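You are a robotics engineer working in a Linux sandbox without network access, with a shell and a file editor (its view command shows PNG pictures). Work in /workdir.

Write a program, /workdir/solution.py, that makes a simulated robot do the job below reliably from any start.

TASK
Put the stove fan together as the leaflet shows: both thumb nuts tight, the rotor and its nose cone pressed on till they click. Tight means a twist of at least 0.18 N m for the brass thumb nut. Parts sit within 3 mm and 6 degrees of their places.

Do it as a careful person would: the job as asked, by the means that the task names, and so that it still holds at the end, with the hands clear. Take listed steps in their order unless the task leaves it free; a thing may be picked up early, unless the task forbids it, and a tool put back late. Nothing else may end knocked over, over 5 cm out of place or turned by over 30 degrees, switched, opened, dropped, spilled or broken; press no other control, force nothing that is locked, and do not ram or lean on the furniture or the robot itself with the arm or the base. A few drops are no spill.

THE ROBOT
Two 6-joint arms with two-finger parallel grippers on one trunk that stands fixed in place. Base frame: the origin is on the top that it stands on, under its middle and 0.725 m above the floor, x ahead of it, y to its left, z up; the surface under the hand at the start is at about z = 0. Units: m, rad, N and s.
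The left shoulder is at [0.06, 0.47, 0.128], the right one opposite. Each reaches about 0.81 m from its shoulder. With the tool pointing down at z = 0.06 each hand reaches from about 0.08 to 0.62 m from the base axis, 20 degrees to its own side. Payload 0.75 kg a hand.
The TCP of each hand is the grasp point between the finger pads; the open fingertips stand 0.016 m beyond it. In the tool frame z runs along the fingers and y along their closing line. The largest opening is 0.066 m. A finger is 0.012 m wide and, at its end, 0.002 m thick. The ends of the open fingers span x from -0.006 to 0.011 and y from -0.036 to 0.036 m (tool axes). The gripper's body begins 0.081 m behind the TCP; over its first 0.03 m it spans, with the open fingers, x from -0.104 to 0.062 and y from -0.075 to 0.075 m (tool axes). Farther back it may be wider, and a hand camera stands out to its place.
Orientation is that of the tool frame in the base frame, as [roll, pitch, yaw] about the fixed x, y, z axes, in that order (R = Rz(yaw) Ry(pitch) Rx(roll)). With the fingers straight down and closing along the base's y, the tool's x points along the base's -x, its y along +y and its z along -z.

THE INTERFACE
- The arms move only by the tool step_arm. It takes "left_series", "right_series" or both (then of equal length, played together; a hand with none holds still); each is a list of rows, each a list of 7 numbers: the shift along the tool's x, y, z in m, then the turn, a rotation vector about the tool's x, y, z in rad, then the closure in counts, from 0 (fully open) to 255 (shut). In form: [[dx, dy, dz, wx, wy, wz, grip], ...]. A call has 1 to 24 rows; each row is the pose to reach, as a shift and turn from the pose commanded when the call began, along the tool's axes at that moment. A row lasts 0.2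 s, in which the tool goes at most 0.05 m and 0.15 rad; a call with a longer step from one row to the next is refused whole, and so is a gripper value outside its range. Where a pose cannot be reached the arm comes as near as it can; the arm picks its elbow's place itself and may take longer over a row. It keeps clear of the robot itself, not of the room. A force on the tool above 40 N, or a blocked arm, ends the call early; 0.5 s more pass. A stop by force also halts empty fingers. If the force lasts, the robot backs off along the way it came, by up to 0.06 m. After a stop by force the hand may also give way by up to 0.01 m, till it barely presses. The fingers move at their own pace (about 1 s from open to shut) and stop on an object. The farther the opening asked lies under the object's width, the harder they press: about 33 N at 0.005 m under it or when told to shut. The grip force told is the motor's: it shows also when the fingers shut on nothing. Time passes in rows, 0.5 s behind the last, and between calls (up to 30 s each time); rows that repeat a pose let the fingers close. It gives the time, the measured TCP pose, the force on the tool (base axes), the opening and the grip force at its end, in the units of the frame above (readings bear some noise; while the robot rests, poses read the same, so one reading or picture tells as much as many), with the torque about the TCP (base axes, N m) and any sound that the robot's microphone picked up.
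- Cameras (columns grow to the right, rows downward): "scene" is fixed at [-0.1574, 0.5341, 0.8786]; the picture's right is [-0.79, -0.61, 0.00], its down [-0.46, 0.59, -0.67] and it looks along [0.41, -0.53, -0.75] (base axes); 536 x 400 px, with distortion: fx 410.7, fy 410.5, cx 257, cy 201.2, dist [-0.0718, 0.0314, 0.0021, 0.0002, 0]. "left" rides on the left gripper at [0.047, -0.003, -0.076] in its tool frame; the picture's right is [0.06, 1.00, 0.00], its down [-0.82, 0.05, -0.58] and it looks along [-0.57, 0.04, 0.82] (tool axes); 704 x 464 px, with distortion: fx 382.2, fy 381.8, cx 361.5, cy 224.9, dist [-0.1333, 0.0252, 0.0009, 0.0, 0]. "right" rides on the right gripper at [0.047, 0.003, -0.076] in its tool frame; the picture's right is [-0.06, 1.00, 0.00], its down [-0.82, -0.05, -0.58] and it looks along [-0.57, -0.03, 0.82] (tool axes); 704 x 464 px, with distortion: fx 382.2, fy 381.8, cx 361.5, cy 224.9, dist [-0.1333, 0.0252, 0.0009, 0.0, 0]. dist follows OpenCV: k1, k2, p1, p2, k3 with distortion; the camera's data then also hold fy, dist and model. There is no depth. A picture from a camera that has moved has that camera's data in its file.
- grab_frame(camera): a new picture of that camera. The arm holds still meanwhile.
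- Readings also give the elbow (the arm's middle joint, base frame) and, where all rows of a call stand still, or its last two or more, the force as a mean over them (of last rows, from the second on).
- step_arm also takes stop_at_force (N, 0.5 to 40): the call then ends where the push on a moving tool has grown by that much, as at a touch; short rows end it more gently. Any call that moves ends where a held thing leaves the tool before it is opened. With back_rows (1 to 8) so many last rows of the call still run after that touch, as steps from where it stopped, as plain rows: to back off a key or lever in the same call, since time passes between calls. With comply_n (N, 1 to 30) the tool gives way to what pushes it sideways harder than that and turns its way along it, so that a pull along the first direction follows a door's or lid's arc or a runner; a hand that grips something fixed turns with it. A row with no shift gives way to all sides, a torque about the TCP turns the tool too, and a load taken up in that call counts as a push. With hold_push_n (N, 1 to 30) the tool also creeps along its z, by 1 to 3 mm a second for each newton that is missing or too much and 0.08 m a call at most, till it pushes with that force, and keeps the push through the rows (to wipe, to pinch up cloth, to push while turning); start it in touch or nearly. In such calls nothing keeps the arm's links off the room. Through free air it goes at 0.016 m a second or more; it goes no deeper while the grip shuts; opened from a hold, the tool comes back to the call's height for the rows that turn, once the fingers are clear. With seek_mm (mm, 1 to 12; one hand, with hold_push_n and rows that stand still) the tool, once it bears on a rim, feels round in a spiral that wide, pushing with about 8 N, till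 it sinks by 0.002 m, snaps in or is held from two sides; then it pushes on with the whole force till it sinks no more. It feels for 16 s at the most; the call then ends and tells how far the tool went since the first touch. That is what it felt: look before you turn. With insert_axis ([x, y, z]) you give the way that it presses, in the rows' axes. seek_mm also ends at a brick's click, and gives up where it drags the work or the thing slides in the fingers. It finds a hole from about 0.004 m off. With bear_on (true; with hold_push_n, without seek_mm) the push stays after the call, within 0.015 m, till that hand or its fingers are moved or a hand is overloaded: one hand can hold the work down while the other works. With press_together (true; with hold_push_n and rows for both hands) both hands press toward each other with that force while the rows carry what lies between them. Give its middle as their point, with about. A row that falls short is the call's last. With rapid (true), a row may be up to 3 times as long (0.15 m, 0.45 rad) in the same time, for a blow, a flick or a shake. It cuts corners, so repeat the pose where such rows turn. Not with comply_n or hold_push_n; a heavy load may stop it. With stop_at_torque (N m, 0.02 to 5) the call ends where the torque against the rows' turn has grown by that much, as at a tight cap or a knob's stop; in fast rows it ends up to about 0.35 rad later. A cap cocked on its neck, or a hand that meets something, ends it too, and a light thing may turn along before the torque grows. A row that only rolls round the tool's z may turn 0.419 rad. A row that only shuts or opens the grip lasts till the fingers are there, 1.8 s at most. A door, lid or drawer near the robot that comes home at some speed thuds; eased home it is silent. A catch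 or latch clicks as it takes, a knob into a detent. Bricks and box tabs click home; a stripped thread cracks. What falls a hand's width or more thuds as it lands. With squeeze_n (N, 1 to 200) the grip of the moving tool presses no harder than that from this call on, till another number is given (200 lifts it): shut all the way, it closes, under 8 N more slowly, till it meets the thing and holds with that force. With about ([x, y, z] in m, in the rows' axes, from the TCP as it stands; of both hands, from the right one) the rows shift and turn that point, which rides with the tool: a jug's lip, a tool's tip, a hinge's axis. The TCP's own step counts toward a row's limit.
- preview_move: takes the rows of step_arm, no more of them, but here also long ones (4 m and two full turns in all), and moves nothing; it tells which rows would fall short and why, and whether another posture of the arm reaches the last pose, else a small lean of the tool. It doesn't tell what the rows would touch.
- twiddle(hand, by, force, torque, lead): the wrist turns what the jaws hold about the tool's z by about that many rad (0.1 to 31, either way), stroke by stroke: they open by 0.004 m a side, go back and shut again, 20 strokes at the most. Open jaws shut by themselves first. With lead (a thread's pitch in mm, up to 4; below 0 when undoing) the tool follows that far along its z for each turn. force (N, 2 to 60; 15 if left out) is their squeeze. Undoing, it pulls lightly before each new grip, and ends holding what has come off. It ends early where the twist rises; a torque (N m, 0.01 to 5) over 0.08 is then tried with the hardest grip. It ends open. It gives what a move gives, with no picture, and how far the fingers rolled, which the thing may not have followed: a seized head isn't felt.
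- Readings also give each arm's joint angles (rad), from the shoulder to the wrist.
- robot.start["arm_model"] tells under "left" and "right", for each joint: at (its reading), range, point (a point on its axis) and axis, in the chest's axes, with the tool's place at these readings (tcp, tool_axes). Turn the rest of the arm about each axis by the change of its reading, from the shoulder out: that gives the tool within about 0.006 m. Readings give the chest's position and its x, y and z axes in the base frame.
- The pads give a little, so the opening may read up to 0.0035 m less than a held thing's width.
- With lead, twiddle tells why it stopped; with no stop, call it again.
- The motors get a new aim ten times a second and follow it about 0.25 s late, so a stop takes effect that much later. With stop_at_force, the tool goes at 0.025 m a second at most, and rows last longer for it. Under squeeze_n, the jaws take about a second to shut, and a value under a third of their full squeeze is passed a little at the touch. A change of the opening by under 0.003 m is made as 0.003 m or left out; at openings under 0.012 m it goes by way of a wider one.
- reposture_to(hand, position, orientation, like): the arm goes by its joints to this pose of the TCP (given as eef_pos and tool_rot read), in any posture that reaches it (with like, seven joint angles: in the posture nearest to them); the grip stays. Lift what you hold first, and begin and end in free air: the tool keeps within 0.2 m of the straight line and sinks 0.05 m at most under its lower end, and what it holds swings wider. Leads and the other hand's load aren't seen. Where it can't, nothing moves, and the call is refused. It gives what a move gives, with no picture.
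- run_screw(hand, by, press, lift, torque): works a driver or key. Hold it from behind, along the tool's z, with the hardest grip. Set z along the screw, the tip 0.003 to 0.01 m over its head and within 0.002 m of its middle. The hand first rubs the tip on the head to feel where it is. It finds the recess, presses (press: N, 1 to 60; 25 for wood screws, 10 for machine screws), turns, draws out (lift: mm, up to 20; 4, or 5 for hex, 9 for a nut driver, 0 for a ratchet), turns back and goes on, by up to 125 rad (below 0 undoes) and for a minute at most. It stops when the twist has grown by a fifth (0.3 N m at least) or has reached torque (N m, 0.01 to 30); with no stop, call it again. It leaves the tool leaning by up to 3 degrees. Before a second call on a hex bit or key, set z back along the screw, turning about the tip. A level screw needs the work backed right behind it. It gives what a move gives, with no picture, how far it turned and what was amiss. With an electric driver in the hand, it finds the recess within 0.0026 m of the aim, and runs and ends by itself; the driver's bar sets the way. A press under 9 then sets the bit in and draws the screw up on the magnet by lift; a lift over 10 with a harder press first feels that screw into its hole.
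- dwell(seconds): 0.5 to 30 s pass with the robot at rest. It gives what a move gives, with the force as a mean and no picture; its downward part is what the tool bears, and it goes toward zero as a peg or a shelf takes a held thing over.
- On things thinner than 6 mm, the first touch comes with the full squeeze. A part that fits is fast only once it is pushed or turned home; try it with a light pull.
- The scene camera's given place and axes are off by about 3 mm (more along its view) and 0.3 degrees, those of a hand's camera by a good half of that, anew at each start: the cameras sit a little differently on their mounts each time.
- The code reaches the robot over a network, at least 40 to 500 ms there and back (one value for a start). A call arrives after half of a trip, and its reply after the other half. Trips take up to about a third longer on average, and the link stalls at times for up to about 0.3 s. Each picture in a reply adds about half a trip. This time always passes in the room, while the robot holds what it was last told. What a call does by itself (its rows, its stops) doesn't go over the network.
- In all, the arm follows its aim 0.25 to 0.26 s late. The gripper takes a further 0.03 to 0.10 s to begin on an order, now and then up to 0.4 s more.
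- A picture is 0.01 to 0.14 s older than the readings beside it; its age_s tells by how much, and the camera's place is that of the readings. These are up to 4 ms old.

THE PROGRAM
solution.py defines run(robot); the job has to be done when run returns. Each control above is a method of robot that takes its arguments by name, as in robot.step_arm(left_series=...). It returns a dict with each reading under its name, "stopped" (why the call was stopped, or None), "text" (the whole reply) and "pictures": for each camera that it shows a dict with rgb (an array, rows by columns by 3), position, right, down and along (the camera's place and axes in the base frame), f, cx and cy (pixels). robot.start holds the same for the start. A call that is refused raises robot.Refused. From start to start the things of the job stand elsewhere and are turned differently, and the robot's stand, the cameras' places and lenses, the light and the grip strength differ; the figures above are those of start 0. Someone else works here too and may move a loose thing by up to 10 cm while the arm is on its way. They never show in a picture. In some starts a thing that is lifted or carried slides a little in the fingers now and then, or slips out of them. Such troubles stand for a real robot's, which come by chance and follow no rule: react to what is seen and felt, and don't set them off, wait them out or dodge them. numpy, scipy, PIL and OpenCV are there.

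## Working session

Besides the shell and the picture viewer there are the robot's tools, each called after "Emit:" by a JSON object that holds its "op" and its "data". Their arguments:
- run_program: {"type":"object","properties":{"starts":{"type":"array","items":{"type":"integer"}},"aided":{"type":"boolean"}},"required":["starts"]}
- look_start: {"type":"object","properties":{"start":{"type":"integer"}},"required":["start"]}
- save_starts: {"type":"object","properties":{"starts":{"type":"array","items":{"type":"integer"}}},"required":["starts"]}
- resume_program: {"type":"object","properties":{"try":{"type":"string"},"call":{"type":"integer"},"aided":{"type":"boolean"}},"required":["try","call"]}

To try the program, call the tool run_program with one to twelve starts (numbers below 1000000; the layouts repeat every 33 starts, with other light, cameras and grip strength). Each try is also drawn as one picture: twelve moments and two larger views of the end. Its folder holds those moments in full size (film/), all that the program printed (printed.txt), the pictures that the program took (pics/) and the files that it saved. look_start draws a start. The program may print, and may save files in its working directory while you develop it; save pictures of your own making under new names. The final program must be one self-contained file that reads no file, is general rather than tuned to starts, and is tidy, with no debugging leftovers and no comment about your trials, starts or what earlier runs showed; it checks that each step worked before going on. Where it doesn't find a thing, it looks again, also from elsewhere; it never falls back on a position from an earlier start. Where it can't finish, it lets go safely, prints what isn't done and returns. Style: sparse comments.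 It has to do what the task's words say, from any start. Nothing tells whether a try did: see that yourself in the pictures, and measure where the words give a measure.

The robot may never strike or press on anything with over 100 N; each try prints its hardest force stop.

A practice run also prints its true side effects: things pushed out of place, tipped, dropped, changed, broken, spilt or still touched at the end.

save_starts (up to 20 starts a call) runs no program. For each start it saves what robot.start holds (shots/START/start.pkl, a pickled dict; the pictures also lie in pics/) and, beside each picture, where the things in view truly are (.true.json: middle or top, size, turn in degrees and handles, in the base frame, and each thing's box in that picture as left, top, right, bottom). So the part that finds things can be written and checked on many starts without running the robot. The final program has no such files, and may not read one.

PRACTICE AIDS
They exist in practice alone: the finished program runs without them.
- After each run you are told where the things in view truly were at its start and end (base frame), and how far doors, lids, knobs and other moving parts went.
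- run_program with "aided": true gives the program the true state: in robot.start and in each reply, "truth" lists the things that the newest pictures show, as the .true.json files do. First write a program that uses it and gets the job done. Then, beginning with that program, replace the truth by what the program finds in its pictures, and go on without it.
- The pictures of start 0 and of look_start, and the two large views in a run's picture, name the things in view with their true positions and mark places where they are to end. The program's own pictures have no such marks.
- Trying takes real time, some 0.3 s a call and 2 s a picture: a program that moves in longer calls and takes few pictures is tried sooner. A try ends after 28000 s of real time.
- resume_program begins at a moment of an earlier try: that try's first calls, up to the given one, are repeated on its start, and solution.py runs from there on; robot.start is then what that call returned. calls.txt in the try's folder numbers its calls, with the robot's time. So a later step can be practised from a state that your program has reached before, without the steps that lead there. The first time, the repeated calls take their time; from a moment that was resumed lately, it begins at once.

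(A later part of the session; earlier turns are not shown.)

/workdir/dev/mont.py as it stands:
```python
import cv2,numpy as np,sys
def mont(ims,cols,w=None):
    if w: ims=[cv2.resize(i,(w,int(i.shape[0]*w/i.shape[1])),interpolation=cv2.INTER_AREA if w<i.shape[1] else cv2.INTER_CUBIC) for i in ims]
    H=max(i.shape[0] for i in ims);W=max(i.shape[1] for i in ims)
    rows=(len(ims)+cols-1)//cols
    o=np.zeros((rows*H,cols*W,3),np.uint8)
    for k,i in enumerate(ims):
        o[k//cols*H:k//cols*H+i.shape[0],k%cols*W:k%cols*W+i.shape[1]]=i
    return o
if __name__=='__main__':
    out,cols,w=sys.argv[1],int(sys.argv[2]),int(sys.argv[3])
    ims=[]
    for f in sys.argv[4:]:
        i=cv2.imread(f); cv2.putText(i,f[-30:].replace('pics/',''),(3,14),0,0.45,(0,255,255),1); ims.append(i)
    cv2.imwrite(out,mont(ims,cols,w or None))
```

```bash
cd /workdir/src; cat e_scene.py f_hands.py
```

```text
# ---------------------------------------------------------------- finding things

# kind: how many, colour, radius of its patch of colour, turns that look alike (0: all)
WANTED = {'stand': (1, 'dark', 0.05, 2), 'rotor': (1, 'red', 0.07, 3), 'tile on rest': (1, 'yellow', 0.04, 2),
          'leaflet': (1, None, 0.025, 1), 'sink': (1, 'grey', 0.05, 2), 'motor': (1, 'yellow', 0.018, 1),
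          'strap': (1, 'dark', 0.03, 2), 'nut': (2, 'yellow', 0.013, 0), 'spacer': (2, 'grey', 0.009, 0),
          'cone': (1, 'grey', 0.012, 0)}
CELL = 0.003
ON_TABLE = np.array([0.03, 0.03, 1e-4, 1e-3, 1e-3, 0.15])


class Scene:
    """The arms and the things on the table, as learnt from pictures."""

    def __init__(self, robot):
        self.belief = Belief()
        self.left, self.right = self.arms = [Arm(robot, name, self.belief) for name in ('left', 'right')]

    @property
    def things(self):
        return [t for t in self.belief.members if isinstance(t, Thing) and t.present]

    def all(self, kind):
        return [t for t in self.things if t.kind == kind]

    def blockers(self, arm, shape, T, skip=None):
        """Whatever may stand between the arm's camera and a shape at T before it."""
        back = inv(arm.eye())
        others = [(t.shape, back @ t.T) for t in self.things if t is not skip] + [(FIXTURES, back)]
        if arm.held and arm.held is not skip:
            others.append((arm.held.shape, inv(arm.lens()) @ arm.hold))
        sight = apply(T, shape.middle) * np.linspace(0, 1, 30)[:, None]
        return [(s, P) for s, P in others if s.distance(apply(inv(P), sight)).min() < shape.size]

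    def sight(self, view, thing, least=0.33):
        """Fits the thing in a picture and learns from a good fit. Returns the score and how much of it was in sight."""
        T, H, spread = self.belief.expect(view.arm, thing)
        shape, middle = thing.shape, apply(T, thing.shape.middle)
        if middle[2] < 0.03 or norm(middle) > 0.6 + shape.size:
            return 0.0, 0.0
        blockers = self.blockers(view.arm, shape, T, thing)
        share = view.outline(shape, T, blockers)[4]
        if share < 0.25:
            return 0.0, 0.0
        scale = view.f[0] / middle[2]
        across = np.eye(3) - np.outer(unit(middle), unit(middle))
        blur = scale * np.sqrt(np.linalg.eigvalsh(across @ T[:3, :3] @ spread[:3, :3] @ T[:3, :3].T @ across)[-1])
        swing = scale * shape.size * np.sqrt(np.trace(spread[3:, 3:]))
        start = view.slide(shape, T, 3 * blur + 2, blockers)[1] if blur > 1.2 else T
        wide = min(max(swing, 0.1 * blur, 3), 9)
        found, info, score = view.fit(shape, start, T, spread, np.geomspace(wide, 2, 3 + int(wide > 3) * 3), blockers)
        offset = untwist(inv(T) @ found)
        if offset @ np.linalg.solve(spread, offset) > 40:
            score /= 2
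        elif score > least:
            self.belief.update(H, spread, offset, info)
        return score, share

    def review(self, views, thing):
        """Sights the thing in stored pictures. Returns its mean score, in which few sightings count for little."""
        results = []
        for view in views:
            view.arm.recall(view, self.belief)
            results.append(self.sight(view, thing) + (min(1, 0.4 / norm(view.arm.eye()[:3, 3] - thing.T[:3, 3])) ** 2,))
        score, share, near = np.array(results).T
        return (score * share * near).sum() / ((share * near).sum() + 0.25)

    def patches(self, kind, views):
        """Places on the table, likeliest first, where the pictures agree on a patch of this kind's colour."""
        _, colour, radius, _ = WANTED[kind]
        x, y = np.meshgrid(np.arange(-0.03, 0.66, CELL), np.arange(-0.6, 0.54, CELL), indexing='ij')
        grid = np.stack([x, y, np.full(x.shape, min(SHAPES[kind].middle[2], 0.04))], -1)
        total, weights = np.zeros((2,) + x.shape)
        for view in views:
            view.arm.recall(view, self.belief)
            back = inv(view.arm.eye())
            P = apply(back, grid)
            uv = view.project(P).astype(np.float32)
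            bare = view.uncovered([(t.shape, back @ t.T) for t in self.things] + [(FIXTURES, back)])
            cue, bare = (cv2.remap(a, uv[..., 0], uv[..., 1], cv2.INTER_NEAREST) for a in (view.cue(colour), np.uint8(bare)))
            weight = bare * (P[..., 2] > 0.05) * np.clip((0.65 - norm(P)) / 0.25, 0, 1)
            total, weights = total + weight * cue / 255, weights + weight
        mean = total / (weights + 0.3)
        away = norm(np.stack(np.mgrid[-40:41, -40:41], -1)) * CELL
        around = 1.0 * (abs(away - 1.3 * SHAPES[kind].radius - 0.012) < 0.009)
        clutter = cv2.filter2D(mean, -1, around / around.sum())
        response = cv2.GaussianBlur(mean, (0, 0), 0.5 * radius / CELL) - (3 if radius < 0.02 else 1) * clutter
        peaks = (response >= cv2.dilate(response, np.ones((int(2 * radius / CELL) | 1,) * 2))) & (response > 0.015)
        peaks &= (abs(x - 0.315) < 0.315) & (abs(y + 0.03) < 0.54)
        return grid[peaks][np.argsort(-response[peaks])] * [1, 1, 0]

    def best_views(self, kind, T, views):
        """The pictures that show such a thing at T, best first."""
        rated = []
        for view in views:
            view.arm.recall(view, self.belief)
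            seen = inv(view.arm.eye()) @ T
            share = view.outline(SHAPES[kind], seen, self.blockers(view.arm, SHAPES[kind], seen))[4]
            rated.append((share ** 2 / norm(seen[:3, 3]), view))
        return [view for worth, view in sorted(rated, key=lambda r: -r[0]) if worth > 0.1]

    def discover(self, kind, views, least=0.4):
        """Adds the likeliest thing of this kind that the pictures show, and returns it."""
        shape, (_, _, radius, alike) = SHAPES[kind], WANTED[kind]
        if kind == 'leaflet':
            spots, turns = [(x, y, 0) for x in (0.51, 0.55, 0.59) for y in np.arange(-0.36, 0.37, 0.04)], np.radians([-93, -87])
        else:
            spots, turns = self.patches(kind, views)[:4 if alike else 7], np.arange(0, 2 * PI / alike - 0.01, PI / 18) if alike else [0.0]
        candidates = []
        for spot in spots:
            for view in self.best_views(kind, shift(*spot) @ turn(2, turns[0]), views)[:2]:
                view.arm.recall(view, self.belief)
                eye = view.arm.eye()
                back = inv(eye)
                reach = 3 + 0.8 * radius * view.f[0] / norm(spot - eye[:3, 3])
                slid = sorted((view.slide(shape, back @ shift(*spot) @ turn(2, a), reach) for a in turns), key=lambda s: -s[0])
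                for score, T in slid[:3 if kind == 'motor' else 1]:
                    ray = apply(eye @ T, shape.middle) - eye[:3, 3]
                    T = upright(eye @ T)
                    T[:3, 3] += eye[:3, 3] + ray * (shape.middle[2] - eye[2, 3]) / ray[2] - apply(T, shape.middle)
                    candidates.append((score * view.outline(shape, back @ T)[4] ** 0.5, view, T))
        before, best, tried = self.belief.save(), (least, None, None), []
        for _, view, T in sorted(candidates, key=lambda c: -c[0]):
            if len(tried) == 5 or any(norm(T[:2, 3] - U[:2, 3]) < 0.008 and abs(wrap(alike * (yaw(T) - yaw(U)))) < 0.3
                                      for U in tried):
                continue
            tried.append(T)
            thing = Thing(kind, T, ON_TABLE * [1, 1, 1, 1, 1, 1 if alike else 0.01], self.belief)
            order = sorted(views, key=lambda v: (v.arm is not view.arm, abs(views.index(v) - views.index(view))))
            score = self.review(order, thing)
            DBG('cand', kind, thing.T, score)
            if score > best[0]:
                best = score, thing, self.belief.save()
            self.belief.restore(before)
        if best[1]:
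            self.belief.restore(best[2])
        return best[1]


# ---------------------------------------------------------------- moving and handling

# Lookouts of an arm: distance and bearing from its shoulder, pitch and roll of the hand, height.
LOOKOUTS = [(0.32, 0.15, 0.2, 0.6, 0.28), (0.38, 0.55, 0.2, -0.5, 0.28), (0.45, 0.7, 0.05, 0.0, 0.28),
            (0.42, 0.8, 0.0, 1.6, 0.28), (0.42, 1.0, -0.15, -0.6, 0.28), (0.38, 1.3, 0.1, 0.4, 0.28),
            (0.22, 1.25, 0.0, -0.2, 0.28), (0.22, 0.65, 0.2, 0.3, 0.28), (0.26, 0.65, 0.0, 1.7, 0.28),
            (0.2, 0.0, 0.1, 0.2, 0.28)]
FINGERTIP = 0.015
# kind: height of the fingertips on it, its width there, turns of the hand (None: any), mass
GRASPS = {'stand': (0.096, 0.0358, (0, PI), 0.5), 'tile': (-0.0025, 0.04, (PI / 2, -PI / 2), 0.02),
          'sink': (0.010, 0.04, (0, PI), 0.15), 'motor': (0.016, 0.028, (PI / 2, -PI / 2), 0.05),
          'strap': (0.008, 0.0357, (PI / 2, -PI / 2), 0.02), 'spacer': (0.004, 0.015, None, 0.01),
          'nut': (0.0075, 0.0255, None, 0.03), 'rotor': (0.013, 0.024, np.arange(3) * 2 * PI / 3, 0.03),
          'cone': (0.002, 0.022, None, 0.01)}


class Hands(Scene):
    """Collision-free moves, looks, picking up and setting down."""

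    def clearance(self, arm, path, width=None, ignore=(), extra=(), table=True):
        """The smallest gap round the arm at each posture."""
        centres, radii = arm.spheres(np.array(path), width)
        gaps = centres[..., 2] - radii if table else np.ones(centres.shape[:-1])
        for shape, T in [(t.shape, t.T) for t in self.things if t not in ignore] + [(FIXTURES, np.eye(4)), *extra]:
            local = apply(inv(T), centres)
            near = norm(local - shape.middle) < shape.size + radii + 0.04
            if near.any():
                gaps[near] = np.minimum(gaps[near], shape.distance(local[near]) - np.broadcast_to(radii, near.shape)[near])
        return gaps.min(-1)

    def apart(self, arm, path):
        """The gap to the other arm at each posture."""
        other = self.left if arm is self.right else self.right
        (a, ra), (b, rb) = arm.spheres(np.array(path)), other.spheres(other.q)
        return (cdist(a.reshape(-1, 3), b) - rb).min(1).reshape(len(a), -1).__sub__(ra).min(1)

    def passable(self, arm, stops, margin=0.025):
        path = np.vstack([np.linspace(a, b, 2 + int(abs((b - a) / [1, 1, 1, 2, 2, 4]).max() / 0.025))
                          for a, b in zip(stops, stops[1:])])
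        gaps = np.minimum(self.clearance(arm, path), self.apart(arm, path))
        gone = np.r_[0, np.cumsum(norm(np.diff(links(path)[5][:, :3, 3], axis=0)))]
        need = np.minimum(margin, np.minimum(gaps[0] + 0.15 * gone, gaps[-1] + 0.15 * (gone[-1] - gone)) - 0.002)
        return (gaps >= need).all()

    def route(self, arm, goal):
        """Postures that lead to the goal through free air."""
        if self.passable(arm, [arm.q, goal]):
            return [goal]
        chance = np.random.default_rng(0)
        for attempt in range(150):
            stops = []
            for s in ([0.5], [0, 1], [0], [1], [0, 0.5, 1])[attempt % 5]:
                T = arm.tool(arm.q + s * (goal - arm.q))
                inward = unit((arm.shoulder[:3, 3] - T[:3, 3]) * [1, 1, 0])
                T[2, 3] = max(T[2, 3], min(0.12 + 0.01 * attempt, 0.32) * chance.uniform(0.75, 1))
                T[:3, 3] += inward * chance.uniform(0, min(0.004 * attempt, 0.2) * (1 if s == 0.5 else 0.5))
                stops.append(arm.reach(T, arm.q + s * (goal - arm.q)))
            if all(q is not None for q in stops) and self.passable(arm, [arm.q, *stops, goal]):
                return stops + [goal]
        raise Failed(f'no free way for the {arm.name} arm')

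    def travel(self, arm, goal):
        other = self.left if arm is self.right else self.right
        if self.apart(arm, [goal])[0] < 0.05:
            self.park(other)
        for q in self.route(arm, goal):
            if arm.held and arm.held.kind == 'stand':
                arm.glide(q)
            else:
                arm.jump(q)

    def lookout(self, arm, distance, bearing, pitch, roll, height):
        T = arm.shoulder @ turn(2, -arm.side * bearing) @ shift(distance, 0, height - arm.shoulder[2, 3])
        return arm.reach(T @ turn(1, pitch) @ turn(2, -arm.side * roll) @ pose(DOWN))

    def park(self, arm):
        home = self.lookout(arm, *LOOKOUTS[-1])
        if abs(arm.q - home).max() > 0.1:
            self.travel(arm, home)

    def take_over(self, arm):
        """Clears the other arm out of this one's way."""
        self.park(self.left if arm is self.right else self.right)

    def look(self, arm, *first):
        """Takes a picture and fits the given things, then the others. Returns the given things' scores."""
        view = self.view = arm.photograph(self.belief)
        self.belief.loosen(arm.rows[:6], np.full(6, 2e-4))
        scores = [self.sight(view, thing) for thing in first]
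        for thing in self.things:
            if thing not in first and thing.kind != 'leaflet' and norm(thing.T[:3, 3] - arm.eye()[:3, 3]) < 0.4:
                self.sight(view, thing, least=0.55)
        DBG('look', self, view, first, scores)
        return scores

    def viewpoints(self, arm, target, distance):
        """Free postures that show a point from above and from the sides, easiest first."""
        bearing = np.arctan2(*(target - arm.shoulder[:3, 3])[1::-1])
        for swing, slope in ((0, 1.15), (0.9, 1.05), (-0.9, 1.05), (0, 0.8), (0.5, 0.75), (-0.5, 0.75), (1.8, 1.2), (-1.8, 1.2), (0, 0.55)):
            R = about(2, bearing + swing) @ about(1, PI / 2 + slope + 0.17 - 0.61) @ about(2, 0)
            T = pose(R)
            T[:3, 3] = target - apply(T @ arm.lens(), distance * np.array([0, -0.17, 0.985]))
            q = arm.reach(T)
            if q is not None and self.clearance(arm, [q])[0] > 0.025:
                yield q

    def holds(self, thing, leans=(0,)):
        """Poses in the hand at which the thing may be gripped."""
        tip, _, turns, _ = GRASPS[thing.kind]
        for lean in leans:
            for a in (np.arange(12) * PI / 6 if turns is None or (lean and thing.kind == 'rotor') else turns):
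                grip = shift(z=tip + 0.005 + 0.006 * abs(lean)) @ turn(2, a) @ pose(DOWN) @ turn(1, lean)
                yield inv(grip @ shift(0 if thing.kind == 'nut' else -0.0015, 0, 0.005 - FINGERTIP))

    def above(self, arm, T, rise):
        """A posture over the tool pose T, drawn in toward the shoulder if need be."""
        inward = unit((arm.shoulder[:3, 3] - T[:3, 3]) * [1, 1, 0])
        near = arm.reach(T)
        for pull in (0, 0.15, 0.3, 0.45) if near is not None else ():
            q = arm.reach(shift(*rise * (UP + pull * inward)) @ T, near)
            if q is not None and q[2] > 0.6:
                return q

    def access(self, arm, thing, T, hold, extra=()):
        """How awkward it is to grip the thing at T this way (None: impossible), and the opening for it."""
        tool = T @ inv(hold)
        low, high = arm.reach(tool), self.above(arm, tool, 0.07)
        if high is None or low[2] < 0.55 or max(abs(low[5]), abs(high[5])) > 2.85:
            return None, 0
        own = [t for t in self.things if t is thing or (t.kind == 'rest' and thing.kind == 'tile')]
        for spare in (0.03, 0.016):
            opening = min(GRASPS[thing.kind][1] + spare, OPEN)
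            gap = self.clearance(arm, np.linspace(low, high, 5), opening, own, extra, table=False).min()
            if gap > 0.008:
                return 0.1 * abs(low[5]) + 0.5 / low[2] + 0.02 / min(gap, 0.04) + 4 * (PI - tilt(tool)), opening
        return None, 0

    def options(self, thing, T=None, arms=None, leans=(0,), extra=()):
        """The ways to pick a thing up: awkwardness, arm, pose in the hand."""
        found = [(self.access(arm, thing, thing.T if T is None else T, hold, extra)[0], arm, hold)
                 for arm in arms or self.arms for hold in self.holds(thing, leans)]
        return sorted((o for o in found if o[0] is not None), key=lambda o: o[0])

    def pick(self, arm, thing, hold):
        _, width, _, mass = GRASPS[thing.kind]
        opening = self.access(arm, thing, thing.T, hold)[1]
        self.take_over(arm)
        arm.set_fingers(OPEN)
        self.belief.loosen(thing.rows, ON_TABLE * [0.03, 0.03, 0, 0, 0, 0.1 * (GRASPS[thing.kind][2] is not None)])
        self.travel(arm, self.above(arm, thing.T @ inv(hold), 0.07))
        for rise in (0.045, None):
            if self.look(arm, thing)[0][0] < 0.33:
                raise Lost(thing, 'is not where it was')
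            if rise:
                arm.line(arm.tool(self.above(arm, thing.T @ inv(hold), rise)))
        goal = thing.T @ inv(hold)
        arm.set_fingers(opening)
        arm.line(arm.tool(arm.hover(goal, PADS, 0.007)))
        arm.settle(goal, PADS, 0.0012, 0.025)
        if arm.lower(apply(goal, PADS)[2], PADS, 7) > 0.002:
            raise Failed(f'the fingers met something over the {thing.kind}')
        start = inv(arm.tool()) @ thing.T
        arm.set_fingers(0)
        DBG('grip', thing.kind, arm.width, untwist(inv(hold) @ start))
        if abs(arm.width - width + 0.001) > 0.004:
            raise Failed(f'the grip on the {thing.kind} is {arm.width / MM:.0f} mm wide')
        arm.held, arm.hold, thing.present = thing, shift(start[0, 3] - hold[0, 3], 0, start[2, 3] - hold[2, 3]) @ hold, False
        arm.held_width = arm.width
        self.check_hold(arm, 0.3)
        arm.load = mass
        arm.line(shift(z=0.02) @ arm.tool(), 0.004)

    def hoist(self, arm, rise=0.055):
        arm.line(arm.tool(self.above(arm, arm.tool(), rise)))

    def check_hold(self, arm, doubt=1.0, *things):
        """Measures how the thing sits in the fingers."""
        thing = arm.held
        view = self.view = arm.photograph(self.belief)
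        A = adjoint(inv(arm.hold) @ shift(z=0.01))
        sigma = np.array([2 * doubt + 0.3, 0.7, 2 * doubt + 0.3, 8, 80 * doubt, 8]) * 1e-3
        spread = A @ np.diag(sigma ** 2) @ A.T
        T = inv(arm.lens()) @ arm.hold
        tries = [view.fit(thing.shape, start, T, spread, (8, 6, 4, 3, 2, 2))
                 for start in (T, view.slide(thing.shape, T, 4 + 20 * doubt)[1])]
        found, _, score = max(tries, key=lambda t: t[2])
        DBG('hold', self, view, arm, found, score)
        if score > 0.25:
            arm.hold = arm.lens() @ found
        return [self.sight(view, t, 0.5) for t in things]

    def release(self, arm, spare, rise):
        """Lets go and lifts the hand straight off."""
        thing = arm.held
        thing.T, thing.present = arm.tool() @ arm.hold, True
        arm.held, arm.load = None, 0.0
        arm.relax()
        arm.set_fingers(min(GRASPS[thing.kind][1] + spare, OPEN))
        arm.line(shift(z=0.025) @ arm.tool(), 0.004)
        self.hoist(arm, rise - 0.025)
        arm.set_fingers(OPEN)

    def set_down(self, arm, T):
        """Stands the held thing on the table at T."""
        thing = arm.held
        low = self.above(arm, T @ inv(arm.hold), 0.02)
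        if self.passable(arm, [arm.q, low], 0.011):
            arm.glide(low)
        else:
            self.hoist(arm)
            self.travel(arm, self.above(arm, T @ inv(arm.hold), 0.075))
        self.check_hold(arm)
        arm.line(shift(z=0.008) @ T @ inv(arm.hold))
        arm.lower(-0.004, arm.hold[:3, 3], 5)
        self.release(arm, 0.025, 0.07)
        thing.T = upright(thing.T)
        thing.T[2, 3] = 0
        self.belief.reset(thing.rows, ON_TABLE * [0.1, 0.1, 1, 1, 1, 0.3 if GRASPS[thing.kind][2] is not None else 0.01])
        if self.look(arm, thing)[0][0] < 0.33:
            raise Lost(thing, 'is not where it was put')
```

```bash
cd /workdir/src; cat g_fan.py tail_dev.py mk.sh
```

```text
# ---------------------------------------------------------------- the job

STUD = 0.036
FAN = Shape([box(-60, 60, -43, 43, 0, 8), box(-35, 35, -24, 24, 0, 110), box(-81, 81, -42, 24, 100, 180)], step=500)
# kind: height of its seat on the stand, height at which it must find its way in, turns that fit,
# height at which it hovers, opening of the fingers to let go
SEATS = {'tile': (0.108, 0.110, np.arange(4) * PI / 2, 0.119, 0.012), 'sink': (0.112, 0.174, (0, PI), 0.182, 0.016),
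         'motor': (0.1325, 0.1375, (0,), 0.151, 0.007), 'strap': (0.1455, 0.174, (0, PI), 0.182, 0.006),
         'spacer': (0.1499, 0.174, np.arange(12) * PI / 6, 0.182, 0.014),
         'nut': (0.1639, 0.174, np.arange(12) * PI / 6, 0.182, 0.014)}
LEAD = 0.001 / (2 * PI)  # of the studs' thread, per rad
STROKE = 2.8
FLATS = PI / 4  # of a thumb nut


class Job(Hands):
    def __init__(self, robot):
        super().__init__(robot)
        self.stand = None

    @property
    def fan(self):
        return [self.stand] + [t for t in self.things if t.mounted]

    def loose(self, kind):
        return [t for t in self.all(kind) if not t.mounted]

    def survey(self):
        views = []
        for arm in self.arms:
            arm.jump(self.lookout(arm, *LOOKOUTS[-1]))
        for arm in self.arms:
            for spot in LOOKOUTS:
                arm.jump(self.lookout(arm, *spot))
                views.append(arm.photograph(self.belief))
        DBG('survey', views)
        postures_now = [arm.q for arm in self.arms]
        for kind, (count, *_) in WANTED.items():
            for _ in range(count):
                self.discover(kind, views)
        self.stand = self.all('stand')[0]
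        self.find_dial(views)
        for arm, q in zip(self.arms, postures_now):
            arm.q = q
        for rest in self.all('tile on rest'):
            rest.kind, rest.shape = 'rest', SHAPES['rest']
            self.belief.tie(Thing('tile', rest.T @ shift(z=0.014), np.zeros(6), self.belief), rest, ON_TABLE * [0.02, 0.02, 1, 1, 1, 0.1])

    def find_dial(self, views):
        """Turns the stand's frame so that the bright dial is on its -y side. Returns how sure that is."""
        stand, sums = self.stand, []
        for side in (-1, 1):
            face = np.c_[ring(6, 0, n=8)[:, 0], np.full(8, side * 21.9), ring(6, 0, n=8)[:, 1] + 26] * MM
            column, ratios = face * [2, 17.6 / 21.9, 1] + 0.052 * UP, []
            for view in views:
                view.arm.recall(view, self.belief)
                T = inv(view.arm.eye()) @ stand.T
                eye = inv(T)[:3, 3]
                uv = view.project(apply(T, np.vstack([face, column])))
                hidden = any(s.hides(apply(inv(P) @ T, face), inv(P)[:3, 3]).any()
                             for s, P in self.blockers(view.arm, stand.shape, T))
                if side * unit(eye - face[0])[1] > 0.3 and view.sees(uv).all() and not hidden:
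                    light = view.image[np.rint(uv[:, 1]).astype(int), np.rint(uv[:, 0]).astype(int)].mean(1) + 0.03
                    ratios.append(np.log(np.median(light[:8]) / np.median(light[8:])))
            sums.append(np.sum(np.minimum(ratios, 1) - 0.4))
        DBG('dial', sums)
        if sums[1] > sums[0]:
            stand.T = stand.T @ turn(2, PI)
            self.belief.P[stand.rows[[0, 1, 3, 4]]] *= -1
            self.belief.P[:, stand.rows[[0, 1, 3, 4]]] *= -1
        return abs(sums[0] - sums[1])

    def in_the_way(self, site):
        """The loose things that the fan would cover or screen if it stood at the site."""
        self.stand.present = False
        near = [t for t in self.things if t.kind in GRASPS and norm(t.T[:2, 3] - site[:2, 3]) < 0.22]
        found = [t for t in near if FAN.distance(apply(inv(site) @ t.T, t.shape.P)).min() < 0.015
                 or not self.options(t, extra=[(FAN, site)])]
        self.stand.present = True
        return found

    def shift_aside(self, thing, suits):
        """Sets a thing down at the nearest free place that suits."""
        others = [t for t in self.things if t is not thing]
        spots = sorted(((x, y) for x in np.arange(0.1, 0.47, 0.03) for y in np.arange(-0.42, 0.43, 0.03)),
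                       key=lambda p: norm(p - thing.T[:2, 3]))
        for _, arm, hold in (self.options(thing) or self.options(thing, leans=(0.25, -0.25, 0.45, -0.45)))[:6]:
            for spot in spots:
                swing = np.subtract(*[np.arctan2(*(p - arm.shoulder[:2, 3])[::-1]) for p in (np.array(spot), thing.T[:2, 3])])
                T = pose(about(2, swing + yaw(thing.T)), (*spot, 0))
                outline = apply(T, thing.shape.P[::5])
                if (min(s.distance(apply(inv(P), outline)).min() for s, P in [(t.shape, t.T) for t in others] + [(FIXTURES, np.eye(4))]) > 0.035
                        and self.access(arm, thing, T, hold)[0] is not None and suits(T)):
                    self.pick(arm, thing, hold)
                    return self.set_down(arm, T)
        raise Failed(f'no way to move the {thing.kind}')

    def place_stand(self):
        """Stands the stand where both arms reach it, with the dial toward the right arm."""
        stand = self.stand
        sites = [shift(x, y) for x in (0.18, 0.2, 0.22, 0.24) for y in (0, -0.02, 0.02)]
        site = min(sites, key=lambda T: len(self.in_the_way(T)) + 5 * norm(T[:2, 3] - [0.2, 0]))
        DBG('site', site[:2, 3], [t.kind for t in self.in_the_way(site)])
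        for thing in self.in_the_way(site):
            self.shift_aside(thing, lambda T: FAN.distance(apply(inv(site) @ T, thing.shape.P)).min() > 0.04
                             and self.options(thing, T, extra=[(FAN, site)]))
        ways = [(cost + second, arm, hold) for cost, arm, hold in self.options(stand)
                for second in [self.access(arm, stand, site, hold)[0]] if second is not None]
        if not ways:
            raise Failed('no way to move the stand')
        _, arm, hold = min(ways, key=lambda w: w[0])
        self.pick(arm, stand, hold)
        self.set_down(arm, site)

    def inspect(self, arm, seat, hold):
        """Looks at the fan with the empty hand, from where that hand will work."""
        self.take_over(arm)
        arm.set_fingers(OPEN)
        self.belief.shake(self.fan, np.array([1, 1, 0, 0, 0, 10]) * 1e-3)
        tool = seat @ inv(hold)
        for offset in (shift(0.0, -0.03 * -arm.side, 0), np.eye(4)):
            T = offset @ tool
            T[2, 3] = 0.225
            self.travel(arm, arm.reach(T))
            scores = self.look(arm, *self.fan)
        if max(score for score, _ in scores) < 0.33:
            raise Lost(self.stand, 'is not where it was')

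    def seat(self, kind, x, a, z=None):
        """Where a part belongs, by the part that guides it."""
        guide = self.all('sink')[0] if kind == 'motor' else self.stand
        T = upright(guide.T)
        T = pose(about(2, yaw(T) + PI * (abs(wrap(yaw(T) - yaw(self.stand.T))) > 2)), T[:3, 3]) @ shift(x) @ turn(2, a)
        T[2, 3] = SEATS[kind][0] if z is None else z
        return T

    def ways_to_fit(self, thing, x, T=None):
        """Awkwardness, arm, pose in the hand and turn on the fan for each way to carry a part straight to its seat."""
        ways = []
        for cost, arm, hold in self.options(thing, T)[:8]:
            for a in SEATS[thing.kind][2]:
                tool = self.seat(thing.kind, x, a) @ inv(hold)
                across = abs(tool[:3, 1] @ self.stand.T[:3, 1]) > 0.9
                q = arm.reach(shift(z=SEATS[thing.kind][3] - SEATS[thing.kind][0] + 0.025) @ tool)
                if q is not None and q[2] > 0.5 and abs(q[5]) < 2.8 and across != (thing.kind in ('motor', 'strap')):
                    ways.append((cost + 0.3 * abs(q[5] + (thing.kind == 'nut')) + 0.5 * (tool[0, 0] > 0.7), arm, hold, a))
        return sorted(ways, key=lambda w: w[0])

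    def bring(self, kind, x=0.0):
        """Picks a part up and lets it hover over its seat. Returns the arm and the part's turn on the fan."""
        thing = min(self.loose(kind), key=lambda t: (self.ways_to_fit(t, x) or [[99]])[0][0])
        if not self.ways_to_fit(thing, x):
            self.shift_aside(thing, lambda T: self.ways_to_fit(thing, x, T))
        _, arm, hold, a = self.ways_to_fit(thing, x)[0]
        self.inspect(arm, self.seat(kind, x, a), hold)
        self.pick(arm, thing, hold)
        self.hoist(arm)
        self.travel(arm, arm.reach(self.seat(kind, x, a, max(SEATS[kind][3] + 0.022, 0.2)) @ inv(arm.hold)))
        self.check_hold(arm)
        return arm, a

    def lead_in(self, arm, x, a, depth, offset=(0, 0)):
        """Lowers the held part into the mouth of its seat. Returns how far it stayed above that depth."""
        kind = arm.held.kind
        _, mouth, _, hover, _ = SEATS[kind]
        arm.line(arm.tool(arm.hover(self.seat(kind, x, a, mouth) @ inv(arm.hold), arm.hold[:3, 3], hover - mouth)))
        self.check_hold(arm, 0.5, *self.fan)
        arm.settle(shift(*offset) @ self.seat(kind, x, a, mouth) @ inv(arm.hold), arm.hold[:3, 3],
                   0.0003 if kind in ('tile', 'motor') else 0.0006, 0.012)
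        DBG('aimed', self, arm, self.seat(kind, x, a, mouth))
        return arm.lower(mouth - depth, arm.hold[:3, 3], 5)

    def fit_part(self, kind, x=0.0):
        rest, mouth, _, hover, spare = SEATS[kind]
        arm, a = self.bring(kind, x)
        thing = arm.held
        left = self.lead_in(arm, x, a, 0.006)
        DBG('in', kind, left)
        if mouth - rest > 0.01:
            arm.line(self.seat(kind, x, a, rest + 0.005) @ inv(arm.hold), 0.004)
            left = arm.lower(rest - 0.004, arm.hold[:3, 3], 6)
        DBG('seated', kind, untwist(inv(self.seat(kind, x, a)) @ arm.tool() @ arm.hold))
        self.release(arm, spare, 0.222 - arm.tool()[2, 3])
        thing.T, thing.mounted = self.seat(kind, x, a), True
        self.belief.tie(thing, self.stand, np.array([0.7, 0.7, 2, 20, 20, 15]) * 1e-3)
        self.belief.shake(self.fan, np.array([1, 1, 0, 0, 0, 10]) * 1e-3)
        self.look(arm, *self.fan)
        DBG('result', kind, untwist(inv(self.seat(kind, x, a)) @ thing.T))

    def take_nut(self, arm, nut):
        """Grips a nut on its stud by two flats, with the wrist wound back for a stroke."""
        hold = next(self.holds(nut))
        facings = [turn(2, k * FLATS) @ inv(hold) for k in range(8)]
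        facing = min(((q[5], k) for k, F in enumerate(facings) for q in [arm.reach(upright(nut.T) @ F)]
                      if q is not None and q[5] > -STROKE - 0.05))[1]

        def goal():
            return upright(nut.T) @ facings[facing]

        if norm((arm.tool() @ hold - nut.T)[:3, 3]) > 0.02:
            self.take_over(arm)
            arm.set_fingers(OPEN)
            self.travel(arm, self.above(arm, goal(), 0.045))
            self.watch(arm, nut)
            arm.set_fingers(0.042)
        else:
            arm.roll(arm.reach(goal())[5] - arm.q[5])
        arm.line(arm.tool(arm.hover(goal(), PADS, 0.005)))
        self.watch(arm, nut)
        arm.settle(goal(), PADS, 0.0008, 0.02, 0.0)
        arm.lower(apply(goal(), PADS)[2] + 0.0005, PADS, 3)
        DBG('regrip', untwist(inv(goal()) @ arm.tool()), nut.T[2, 3] - SEATS['nut'][0], self.stand.T[:2, 3], yaw(self.stand.T))
        arm.set_fingers(0)

    def watch(self, arm, part):
        """Finds the fan again after it may have been dragged a little."""
        self.belief.shake(self.fan, np.array([2, 2, 0, 0, 0, 30]) * 1e-3)
        return self.look(arm, part, *[t for t in self.fan if t is not part])

    def let_nut_go(self, arm, nut, turned):
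        """Opens and lifts the fingers a little, and notes where the nut's flats now are."""
        hold = next(self.holds(nut))
        nut.T = pose(about(2, yaw(arm.tool() @ hold)), nut.T[:3, 3] - LEAD * turned * UP)
        self.belief.loosen(nut.rows, np.array([0.1, 0.1, 0.3, 3, 3, 0]) * 1e-3)
        arm.relax()
        arm.set_fingers(0.042)
        arm.line(arm.tool(arm.hover(nut.T @ inv(hold), PADS, 0.006)))

    def run_down(self, x):
        """Starts a nut on its stud and turns it down to just over its spacer, so that the sink stays level."""
        arm, a = self.bring('nut', x)
        left = self.lead_in(arm, x, a, 0.008)
        DBG('in', 'nut', left)
        nut = arm.held
        nut.T, nut.present, nut.mounted = self.seat('nut', x, 0, (arm.tool() @ arm.hold)[2, 3]), True, True
        arm.held, arm.load = None, 0.0
        self.belief.tie(nut, self.stand, np.array([0.5, 0.5, 0.7, 10, 10, 1]) * 1e-3)
        for _ in range(12):
            start = arm.q[5]
            arm.send([arm.pressing(-1.0 * UP)] * 2)
            snug = arm.roll(min((nut.T[2, 3] - SEATS['nut'][0] - 0.0008) / LEAD, STROKE - start), 0.3, stop_at_torque=0.15)
            DBG('stroke', arm.q[5] - start, snug, np.array(arm.reply[arm.name + '_ft_torque']), arm.width)
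            self.let_nut_go(arm, nut, arm.q[5] - start)
            if snug or nut.T[2, 3] - SEATS['nut'][0] < 0.001:
                break
            self.take_nut(arm, nut)
        self.hoist(arm, 0.045)

    def tighten(self, k, torque):
        """Turns a nut, holding the fan down by it, until the wrist bears this torque."""
        nut = [t for t in self.fan if t.kind == 'nut'][k]
        arm = self.right
        for _ in range(5):
            self.take_nut(arm, nut)
            start, borne = arm.q[5], 0
            arm.send([arm.pressing(-9 * UP)] * 3)
            while borne < torque and arm.q[5] < STROKE - 0.3:
                arm.roll(0.05 if arm.q[5] < start + 0.1 else 0.3 if borne < 0.1 else 0.12, 0.06)
                borne = GAINS[5] * (arm.command[5] - arm.q[5])
                DBG('wring', arm.q[5] - start, borne, np.array(arm.reply[arm.name + '_ft_torque']), np.array(arm.reply[arm.name + '_force']) / 1e3, arm.width, arm.tool()[:3, 3])
            self.let_nut_go(arm, nut, arm.q[5] - start)
            if borne >= torque:
                self.watch(arm, nut)
                DBG('tight', nut.T[2, 3] - SEATS['nut'][0], self.stand.T[:2, 3], yaw(self.stand.T))
                return self.hoist(arm, 0.045)
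        raise Failed('a thumb nut does not come tight')

    def axle(self, kind):
        """Where the rotor or the cone belongs."""
        motor = self.all('motor')[0]
        T = pose(about(2, yaw(self.stand.T)), motor.T[:3, 3]) @ shift(0, -0.0266, 0.014) @ turn(0, PI / 2)
        if kind == 'cone':
            T[:3, 3] = apply(self.all('rotor')[0].T, 0.0246 * UP)
        return T

    def level_tool(self, arm, kind, gap):
        """The tool's pose, camera up, with the held part on its axle and this gap to its place."""
        T = self.axle(kind) @ shift(z=gap)
        x = inv(arm.hold)[:3, 0]
        return T @ turn(2, 0.8 - np.arctan2(x[1], x[0])) @ inv(arm.hold)

    def back_up(self):
        """Sets the left fingertips against the back of the sink."""
        arm = self.left
        arm.set_fingers(OPEN)

        def behind(gap):
            return upright(self.stand.T) @ shift(0, 0.02 + FINGERTIP + gap, 0.14) @ turn(0, PI / 2) @ turn(2, -PI / 2)
        self.travel(arm, arm.reach(behind(0.06)))
        for gap in (0.025, 0.008):
            self.watch(arm, self.all('sink')[0])
            arm.line(behind(gap))
        self.watch(arm, self.all('sink')[0])
        arm.line(behind(0.0005), 0.002)

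    def gap(self, arm, kind):
        """How far the held part is from its place, by a new picture."""
        self.belief.shake(self.fan, np.array([1, 2, 0, 10, 0, 10]) * 1e-3)
        self.check_hold(arm, 0.7, *self.fan)
        off = (inv(self.axle(kind)) @ arm.tool() @ arm.hold)[:3, 3]
        DBG('gap', kind, off)
        return off[2]

    def squeeze(self, goal):
        """Presses with the right hand against the left, harder and harder. Returns whether it clicked."""
        along = goal[:3, 2]
        postures_held = [self.left.q, self.right.joints(goal)]
        for force in (4, 8, 12, 16, 20, 24, 28, 31):
            commands = [arm.pressing(-arm.side * force * along, q=q) for arm, q in zip(self.arms, postures_held)]
            rows = {}
            for arm, command in zip(self.arms, commands):
                rows.update(arm.series(list(np.linspace(arm.command, command, 5)[1:]) + [command] * 3))
            reply = self.left.robot.step_arm(**rows)
            for arm, command in zip(self.arms, commands):
                arm.finish(reply, command)
            DBG('squeeze', force, np.array(reply['left_mean force']) / 1e3, np.array(reply['right_mean force']) / 1e3, untwist(inv(goal) @ self.right.tool()), self.left.tool()[:3, 3] - self.left.tool(postures_held[0])[:3, 3], self.right.width)
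            if 'click' in reply['text']:
                break
        rows = {}
        for arm in self.arms:
            rows.update(arm.series(list(np.linspace(arm.command, arm.aim(arm.q, 0), 9)[1:])))
        commands = [arm.aim(arm.q, 0) for arm in self.arms]
        eased = self.left.robot.step_arm(**rows)
        for arm, command in zip(self.arms, commands):
            arm.finish(eased, command)
        return 'click' in reply['text']

    def press_on(self, kind):
        arm, part = self.right, self.loose(kind)[0]
        depth = {'rotor': 0.0144, 'cone': 0.0074}[kind]
        if not self.options(part, arms=[arm]):
            self.shift_aside(part, lambda T: self.options(part, T, [arm]))
        self.pick(arm, part, self.options(part, arms=[arm])[0][2])
        self.hoist(arm)
        self.travel(arm, arm.reach(self.level_tool(arm, kind, depth + 0.045)))
        self.back_up()
        for standoff in (0.02, 0.004):
            self.gap(arm, kind)
            arm.line(self.level_tool(arm, kind, depth + standoff))
        for _ in range(4):
            self.gap(arm, kind)
            goal = self.level_tool(arm, kind, depth + 0.004)
            arm.settle(goal, arm.hold[:3, 3], 0.0005, 0.02, -0.002, True)
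            self.gap(arm, kind)
            arm.line(arm.tool() @ shift(z=0.010), 0.0015)
            if self.gap(arm, kind) < depth - 0.003:
                break
            arm.line(goal)
        else:
            raise Failed(f'the {kind} does not go on')
        clicked = self.squeeze(arm.tool() @ shift(z=self.gap(arm, kind)))
        DBG('clicked', clicked)
        self.gap(arm, kind)
        part.T, part.present, part.mounted = arm.tool() @ arm.hold, True, True
        arm.held, arm.load = None, 0.0
        self.belief.tie(part, self.stand, np.array([0.7, 0.7, 2, 15, 15, 100 * (kind == 'rotor')]) * 1e-3)
        arm.set_fingers(0.045)
        for hand in self.arms[::-1]:
            hand.line(hand.tool() @ shift(z=-0.045))
        arm.set_fingers(OPEN)
        self.watch(arm, part)
        DBG('pressed', (inv(self.axle(kind)) @ part.T)[:3, 3])

    def steps(self):
        return [('survey', self.survey), ('stand', self.place_stand)] + [
            (kind, lambda kind=kind, x=x: self.fit_part(kind, x))
            for kind, x in (('tile', 0), ('sink', 0), ('motor', 0), ('strap', 0), ('spacer', STUD), ('spacer', -STUD))] + [
            ('nut', lambda x=x: self.run_down(x)) for x in (STUD, -STUD)] + [
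            ('tight', lambda k=k, t=t: self.tighten(k, t)) for k, t in ((1, 0.2), (0, 0.31), (1, 0.31))] + [(kind, lambda kind=kind: self.press_on(kind)) for kind in ('rotor', 'cone')]

import pickle, os, time, traceback, sys
np.set_printoptions(precision=1,suppress=True,linewidth=220)
class Rec:
    def __init__(s,robot): s.r=robot; s.n=0; s.start=robot.start; s.Refused=robot.Refused; s.truth=robot.start.get('truth'); s.seen=set()
    def __getattr__(s,name):
        f=getattr(s.r,name)
        def g(**kw):
            s.n+=1
            try: r=f(**kw)
            except s.Refused as e: print(s.n,'REFUSED',name,e); raise
            if r.get('truth'): s.truth=r['truth']
            if name!='grab_frame':
                for l in r['text'].split('\n'):
                    if l and not l.startswith(('time_s','left_','right_','chest','left joints','right joints')): print('   [%d] %s'%(s.n,l[:300]))
            return r
        return g
REC=None; NPIC=[0]
def draw(view,items):
    im=cv2.resize(((view.rgb[...,::-1]/255.)**0.75*255).astype(np.uint8),None,fx=2,fy=2,interpolation=cv2.INTER_CUBIC)
    for k,(sh,T) in enumerate(items):
        for u in view.outline(sh,T,[o for o in items if o[1] is not T])[1]: cv2.circle(im,tuple(np.rint((u*2+.5)*16).astype(int)),12,[(0,255,0),(0,0,255),(255,128,0),(255,0,255),(0,255,255)][k%5],-1,cv2.LINE_AA,4)
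    return np.ascontiguousarray(im[::-1,::-1])
def DBG(tag,*a):
    n=REC.n
    if tag in('look','hold'):
        job,view=a[:2]; arm=view.arm; back=inv(arm.eye())
        items=[(t.shape,back@t.T) for t in job.things if t.kind!='leaflet' and norm((back@t.T)[:3,3])<0.45 and (back@t.T)[2,3]>0.02]
        if tag=='hold': items=[(arm.held.shape,a[3])]+items; print(n,'hold',arm.held.kind,'%.2f'%a[4],untwist(arm.lens()@a[3]@inv(arm.hold))*1e3,'w %.1f'%(arm.width*1e3))
        else: print(n,'look',arm.name,' '.join('%s %.2f/%.1f'%(t.kind,*s) for t,s in zip(a[2],a[3])))
        os.makedirs('dbg',exist_ok=True); cv2.imwrite('dbg/%04d.jpg'%n,draw(view,items))
        pickle.dump(dict(tag=tag,q=view.q,width=arm.width,arm=arm.name,lens=arm.lens(),eye=arm.eye(),things=[(t.kind,t.T,t.mounted) for t in job.things],held=arm.held and arm.held.kind,hold=arm.hold,found=a[3] if tag=='hold' else None),open('dbg/%04d.pkl'%n,'wb'))
    elif tag=='survey':
        out=[dict(pic=dict(rgb=v.rgb,f=v.f[0],fy=v.f[1],cx=v.c[0],cy=v.c[1],dist=v.k),q=v.q,width=0.066,arm=v.arm.name,mount=v.arm.mount) for v in a[0]]
        pickle.dump((REC.start,out),open('survey.pkl','wb'))
    elif tag=='cand': print('   cand',a[0],(a[1][:2,3]*1e3).round(),'%.2f'%a[2])
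    elif tag=='aimed':
        job,arm,T=a; print(n,'aimed',untwist(inv(T)@arm.tool()@arm.hold)*1e3)
    else: print('  ' if tag in('settle','lower') else '',n,tag,*[np.round(np.asarray(x)*1e3,1) if isinstance(x,(np.ndarray,float)) else x for x in a])
def run(robot):
    global REC
    REC=Rec(robot); sys.modules[__name__]=sys.modules.get(__name__) or type(sys)(__name__); sys.modules[__name__].__dict__.update(globals())
    first=0
    if RESUME:
        job,first,REC.n=pickle.load(open(RESUME,'rb'))
        for arm in job.arms: arm.robot=REC
        for t in job.belief.members:
            if isinstance(t,Thing): t.shape=SHAPES[t.kind]
    else: job=Job(REC)
    for k,(name,step) in enumerate(job.steps()):
        if k<first: continue
        if k:
            job.view=None
            for arm in job.arms: arm.robot=None; arm.reply={key:v for key,v in arm.reply.items() if key!='pictures'}
            pickle.dump((job,k,REC.n),open('ck%02d.pkl'%k,'wb'))
            for arm in job.arms: arm.robot=REC
        print('=====',k,name,'call',REC.n,flush=True)
        try: step()
        except Exception: traceback.print_exc(file=sys.stdout); break
cd /workdir/src; (cat [a-h]_*.py; echo "RESUME='$2'"; cat $1) > ../solution.py; python3 -c "import ast;ast.parse(open('/workdir/solution.py').read())"
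```

```bash
cd /workdir; ls runs | tail -12; ls runs/021_start12 | head -30; cat dev/p.sh; cat dev/dbg.py; cat runs/021_start12/printed.txt | cut -c1-260 | sed -n '/===== 13/,$p' | head -150
```

```text
013_start27
013_start31
013_start4
013_start6
014_start27
015_start12
016_start12
017_start12
018_start12
019_start12
020_start12
021_start12
calls.txt
ck10.pkl
ck11.pkl
ck12.pkl
ck13.pkl
dbg
film
film.png
pics
printed.txt
solution.py
# p.sh RUNPREFIX [grep -v pattern]: condensed log
f=$(ls -d /workdir/runs/$1* | tail -1)
grep -v -e cand $f/printed.txt | awk '/ lower /{l=l" "$3"/"$4; next} / settle /{s++; last=$0; next} {if(s){print "     settle x"s": "last; s=0} if(l!=""){print "     lower"l; l=""} print}' | cut -c1-${2:-170}
import sys,cv2,glob
sys.path.insert(0,'/workdir/dev')
from mont import mont
run=sorted(glob.glob('/workdir/runs/'+sys.argv[1]+'*'))[-1]; ims=[]
for a in sys.argv[2].split(','):
    crop=a.endswith('c'); n=int(a.rstrip('c')); im=cv2.imread(run+'/dbg/%04d.jpg'%n)
    if crop: im=im[400:928,284:1084].copy()
    cv2.putText(im,a,(5,30),0,1,(0,255,255),2); ims.append(im)
cols=int(sys.argv[3]) if len(sys.argv)>3 else min(len(ims),2)
cv2.imwrite('/workdir/view/m1.png',mont(ims,cols,min(1500//cols,800)))
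===== 13 rotor call 662
667 look right rotor 0.80/0.8
669 look right rotor 0.79/0.8
   671 settle [-0.4  0.5  0.  -4.6  6.1 -1.4] [  1.7 -26.4  -5.9   1.5   8.2   2.1] 7.8
   671 lower 7.8 0.0
   672 lower 4.4 0.9
   673 lower 1.6 2.7
   674 lower 1.4 7.4
   675 lower -0.7 3.3
 676 grip rotor 22.7 [  1.7   0.8   0.7   6.5 -16.2   0. ]
677 hold rotor 0.76 [ -0.6  -0.5  -0.2  -7.1 -16.9   1.7] w 22.7
680 REFUSED reposture_to it found no way there; nothing moved
682 REFUSED reposture_to it found no way there; nothing moved
686 look left sink 0.74/0.9 stand 0.00/0.0 motor 0.78/0.5 strap 0.00/0.0 nut 0.83/0.9 nut 0.82/0.9 spacer 0.40/0.5 spacer 0.90/0.6 tile 0.89/0.5
688 look left sink 0.69/0.7 stand 0.00/0.0 motor 0.84/0.4 strap 0.00/0.0 nut 0.78/0.9 nut 0.80/0.8 spacer 0.46/0.5 spacer 0.85/0.5 tile 0.00/0.0
690 look left sink 0.65/0.6 stand 0.43/0.3 motor 0.82/0.4 strap 0.00/0.0 nut 0.77/0.9 nut 0.80/0.8 spacer 0.54/0.4 spacer 0.86/0.3 tile 0.00/0.0
692 hold rotor 0.75 [-0.1 -0.1 -0.1 -1.   0.1 -2.9] w 22.7
 692 gap rotor [-1.4  2.3 60. ]
694 hold rotor 0.75 [-0.  -0.   1.   0.2  0.5 -0.3] w 22.7
 694 gap rotor [ 2.2 -0.2 32.1]
696 hold rotor 0.75 [ 0.  -0.   0.1 -0.5 -0.1 -0.1] w 22.7
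 696 gap rotor [ 0.7  0.7 16.4]
   696 settle [ 1.  -0.   2.  -4.   1.5 -3. ] [ 4.4 -1.5 -6.7  7.4 10.6 -2.8] -2.0
   697 settle [-0.4  0.6 -2.8 -4.6  0.7 -1.3] [-1.3 -5.4 10.1  2.8 -1.4 -3.9] 2.8
   698 settle [ 1.3 -1.  -2.9  3.5  6.6 -2.5] [ -3.7  -5.4   9.8  -0.  -11.4  -3.9] 2.9
   699 settle [-0.4  1.6 -2.9 -6.3 -1.7 -3.2] [-5.2 -4.8  9.6 -2.2  0.8 -3.9] 2.9
   700 settle [ 0.4  1.3 -3.5 -0.5 -2.3 -5.5] [-12.4  -4.7   9.7 -14.1  -4.6  -1.9] 3.5
   701 settle [ 0.9  1.6 -3.7  0.1 -2.9 -0.6] [-16.6  -5.    9.5 -19.5  -4.8   5.1] 3.7
   702 settle [ 1.2  0.7 -3.7  4.6 -1.6 -3.1] [-16.7  -4.6   9.5 -21.4  -9.6   3.1] 3.7
   703 settle [ 0.1  0.2 -3.5  3.6 -3.9 -2. ] [-12.4  -5.4   9.8 -18.1  -6.4   3.1] 3.5
704 hold rotor 0.74 [-0.   0.   0.   0.9 -0.2 -0.3] w 22.7
 704 gap rotor [ 0.1 -0.1 19.8]
706 hold rotor 0.74 [-0.  -0.  -0.  -0.7 -0.   0.3] w 22.7
 706 gap rotor [ 2.5 -0.6 18.1]
708 hold rotor 0.75 [ 0.   0.  -0.4  0.3 -0.  -0.5] w 22.7
 708 gap rotor [-0.3  1.2 21.2]
   708 settle [ 0.7 -1.1 -2.8  3.1  3.1 -4.3] [-3.2 -6.5  9.7 -2.3 -7.8 -4.4] 2.8
   709 settle [-0.5 -0.6 -3.2  1.9 -3.2 -5.1] [-5.3 -7.1 10.3 -9.1 -3.3 -2.8] 3.2
   710 settle [-0.5 -1.6 -3.1  5.6 -2.6 -6.3] [-4.  -7.1 10.3 -9.6 -6.4 -3.8] 3.1
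   711 settle [-0.6  0.1 -2.9 -3.1 -2.  -3.3] [-1.9 -7.2 10.3 -1.3  0.6 -3.8] 2.9
   712 settle [-1.9  0.4 -2.9 -3.7 -7.7 -4. ] [-2.6 -6.5 10.1 -6.3  3.9 -2.8] 2.9
   713 settle [ 2.3 -0.3 -3.1  0.6  9.5 -3.4] [ -4.4  -6.7  10.2   3.6 -10.2  -5.8] 3.1
   714 settle [-1.5  1.  -3.1 -4.7 -7.3  1.4] [-5.2 -6.5 10.3 -8.1  4.   3.2] 3.1
   715 settle [ 1.2 -1.  -3.3  4.6  3.6  2. ] [ -6.6  -6.7  10.4  -6.4 -10.2   3.2] 3.3
   716 settle [ 1.1 -0.6 -3.3  4.   1.9  1.6] [-8.4 -7.1 10.2 -9.5 -8.4  4.2] 3.3
   717 settle [ 0.5  2.5 -3.3 -9.6 -0.6 -0.8] [-8.2 -6.9 10.2 -2.5  3.7 -0.8] 3.3
   718 settle [ 0.3 -0.  -3.  -1.6  1.4 -5.1] [-3.5 -7.  10.4 -1.  -3.2 -5.8] 3.0
719 hold rotor 0.74 [-0.  -0.   0.1  0.5 -0.4 -0.1] w 22.7
 719 gap rotor [ 0.6  0.3 20.3]
721 hold rotor 0.74 [-0.   0.   0.1  0.2 -0.2 -0.1] w 22.7
 721 gap rotor [ 3.2 -1.  14.1]
723 hold rotor 0.74 [-0.  -0.  -0.3 -0.1  0.4 -0. ] w 22.7
 723 gap rotor [-0.1 -0.3 17.8]
   723 settle [-0.3  0.2  0.6 -5.4  5.4  0.9] [ 9.2  1.4  0.5 18.2  0.6 -6.5] -0.6
724 hold rotor 0.74 [ 0.  -0.   0.1 -0.  -0.  -0. ] w 22.7
 724 gap rotor [-0.3 -0.4 17.3]
726 hold rotor 0.74 [-0.   0.   0.  -0.1 -0.4 -0.2] w 22.7
 726 gap rotor [-0.2 -0.4  7.6]
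727 hold rotor 0.75 [ 0.   0.   0.1  0.5 -0.1 -0. ] w 22.7
 727 gap rotor [-0.2 -0.4  7.6]
 728 squeeze 4 [-0.5  3.9 -0.9] [-2.  -7.6 -1.4] [-0.2 -1.  -1.1  0.9 -3.3 -4.6] [-4.9 -2.   0.2] 22.7
 729 squeeze 8 [ 4.1 15.6 -4.2] [ -2.6 -15.8  -0.7] [-0.8 -1.9 -0.8  1.2 -2.3 -4.8] [-5.4 -2.3  0.2] 22.7
 730 squeeze 12 [ 5.5 22.2 -1.4] [ -3.1 -20.8  -2.6] [-2.7 -3.4 -0.5  6.  -8.3  0.7] [-6.9 -2.7  0.3] 22.7
   [731] heard: snap
 731 squeeze 16 [ 9.7 28.2 -3.2] [ -6.9 -28.7   0.5] [ -5.3  -5.8   0.1  10.2 -14.4   1.6] [-10.9  -4.3   0.1] 22.8
   [732] stops so far: 1, the hardest at 41 N
   [732] stopped in row 6 (left hand): the force on the tool passed its limit at 41 N (the readings are from after the stop); the commanded pose is now the measured one
Traceback (most recent call last):
  File "solution.py", line 1585, in run
    try: step()
         ~~~~^^
  File "solution.py", line 1526, in <lambda>
    ('tight', lambda k=k, t=t: self.tighten(k, t)) for k, t in ((1, 0.2), (0, 0.31), (1, 0.31))] + [(kind, lambda kind=kind: self.press_on(kind)) for kind in ('rotor', 'cone')]
                                                                                                                             ~~~~~~~~~~~~~^^^^^^
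  File "solution.py", line 1508, in press_on
    clicked = self.squeeze(arm.tool() @ shift(z=self.gap(arm, kind)))
  File "solution.py", line 1472, in squeeze
    arm.finish(reply, command)
    ~~~~~~~~~~^^^^^^^^^^^^^^^^
  File "solution.py", line 581, in finish
    raise Failed(f"the {self.name} arm was stopped: {reply['stopped']}")
<run_path>.Failed: the left arm was stopped: stopped in row 6 (left hand): the force on the tool passed its limit at 41 N (the readings are from after the stop); the commanded pose is now the measured one
```

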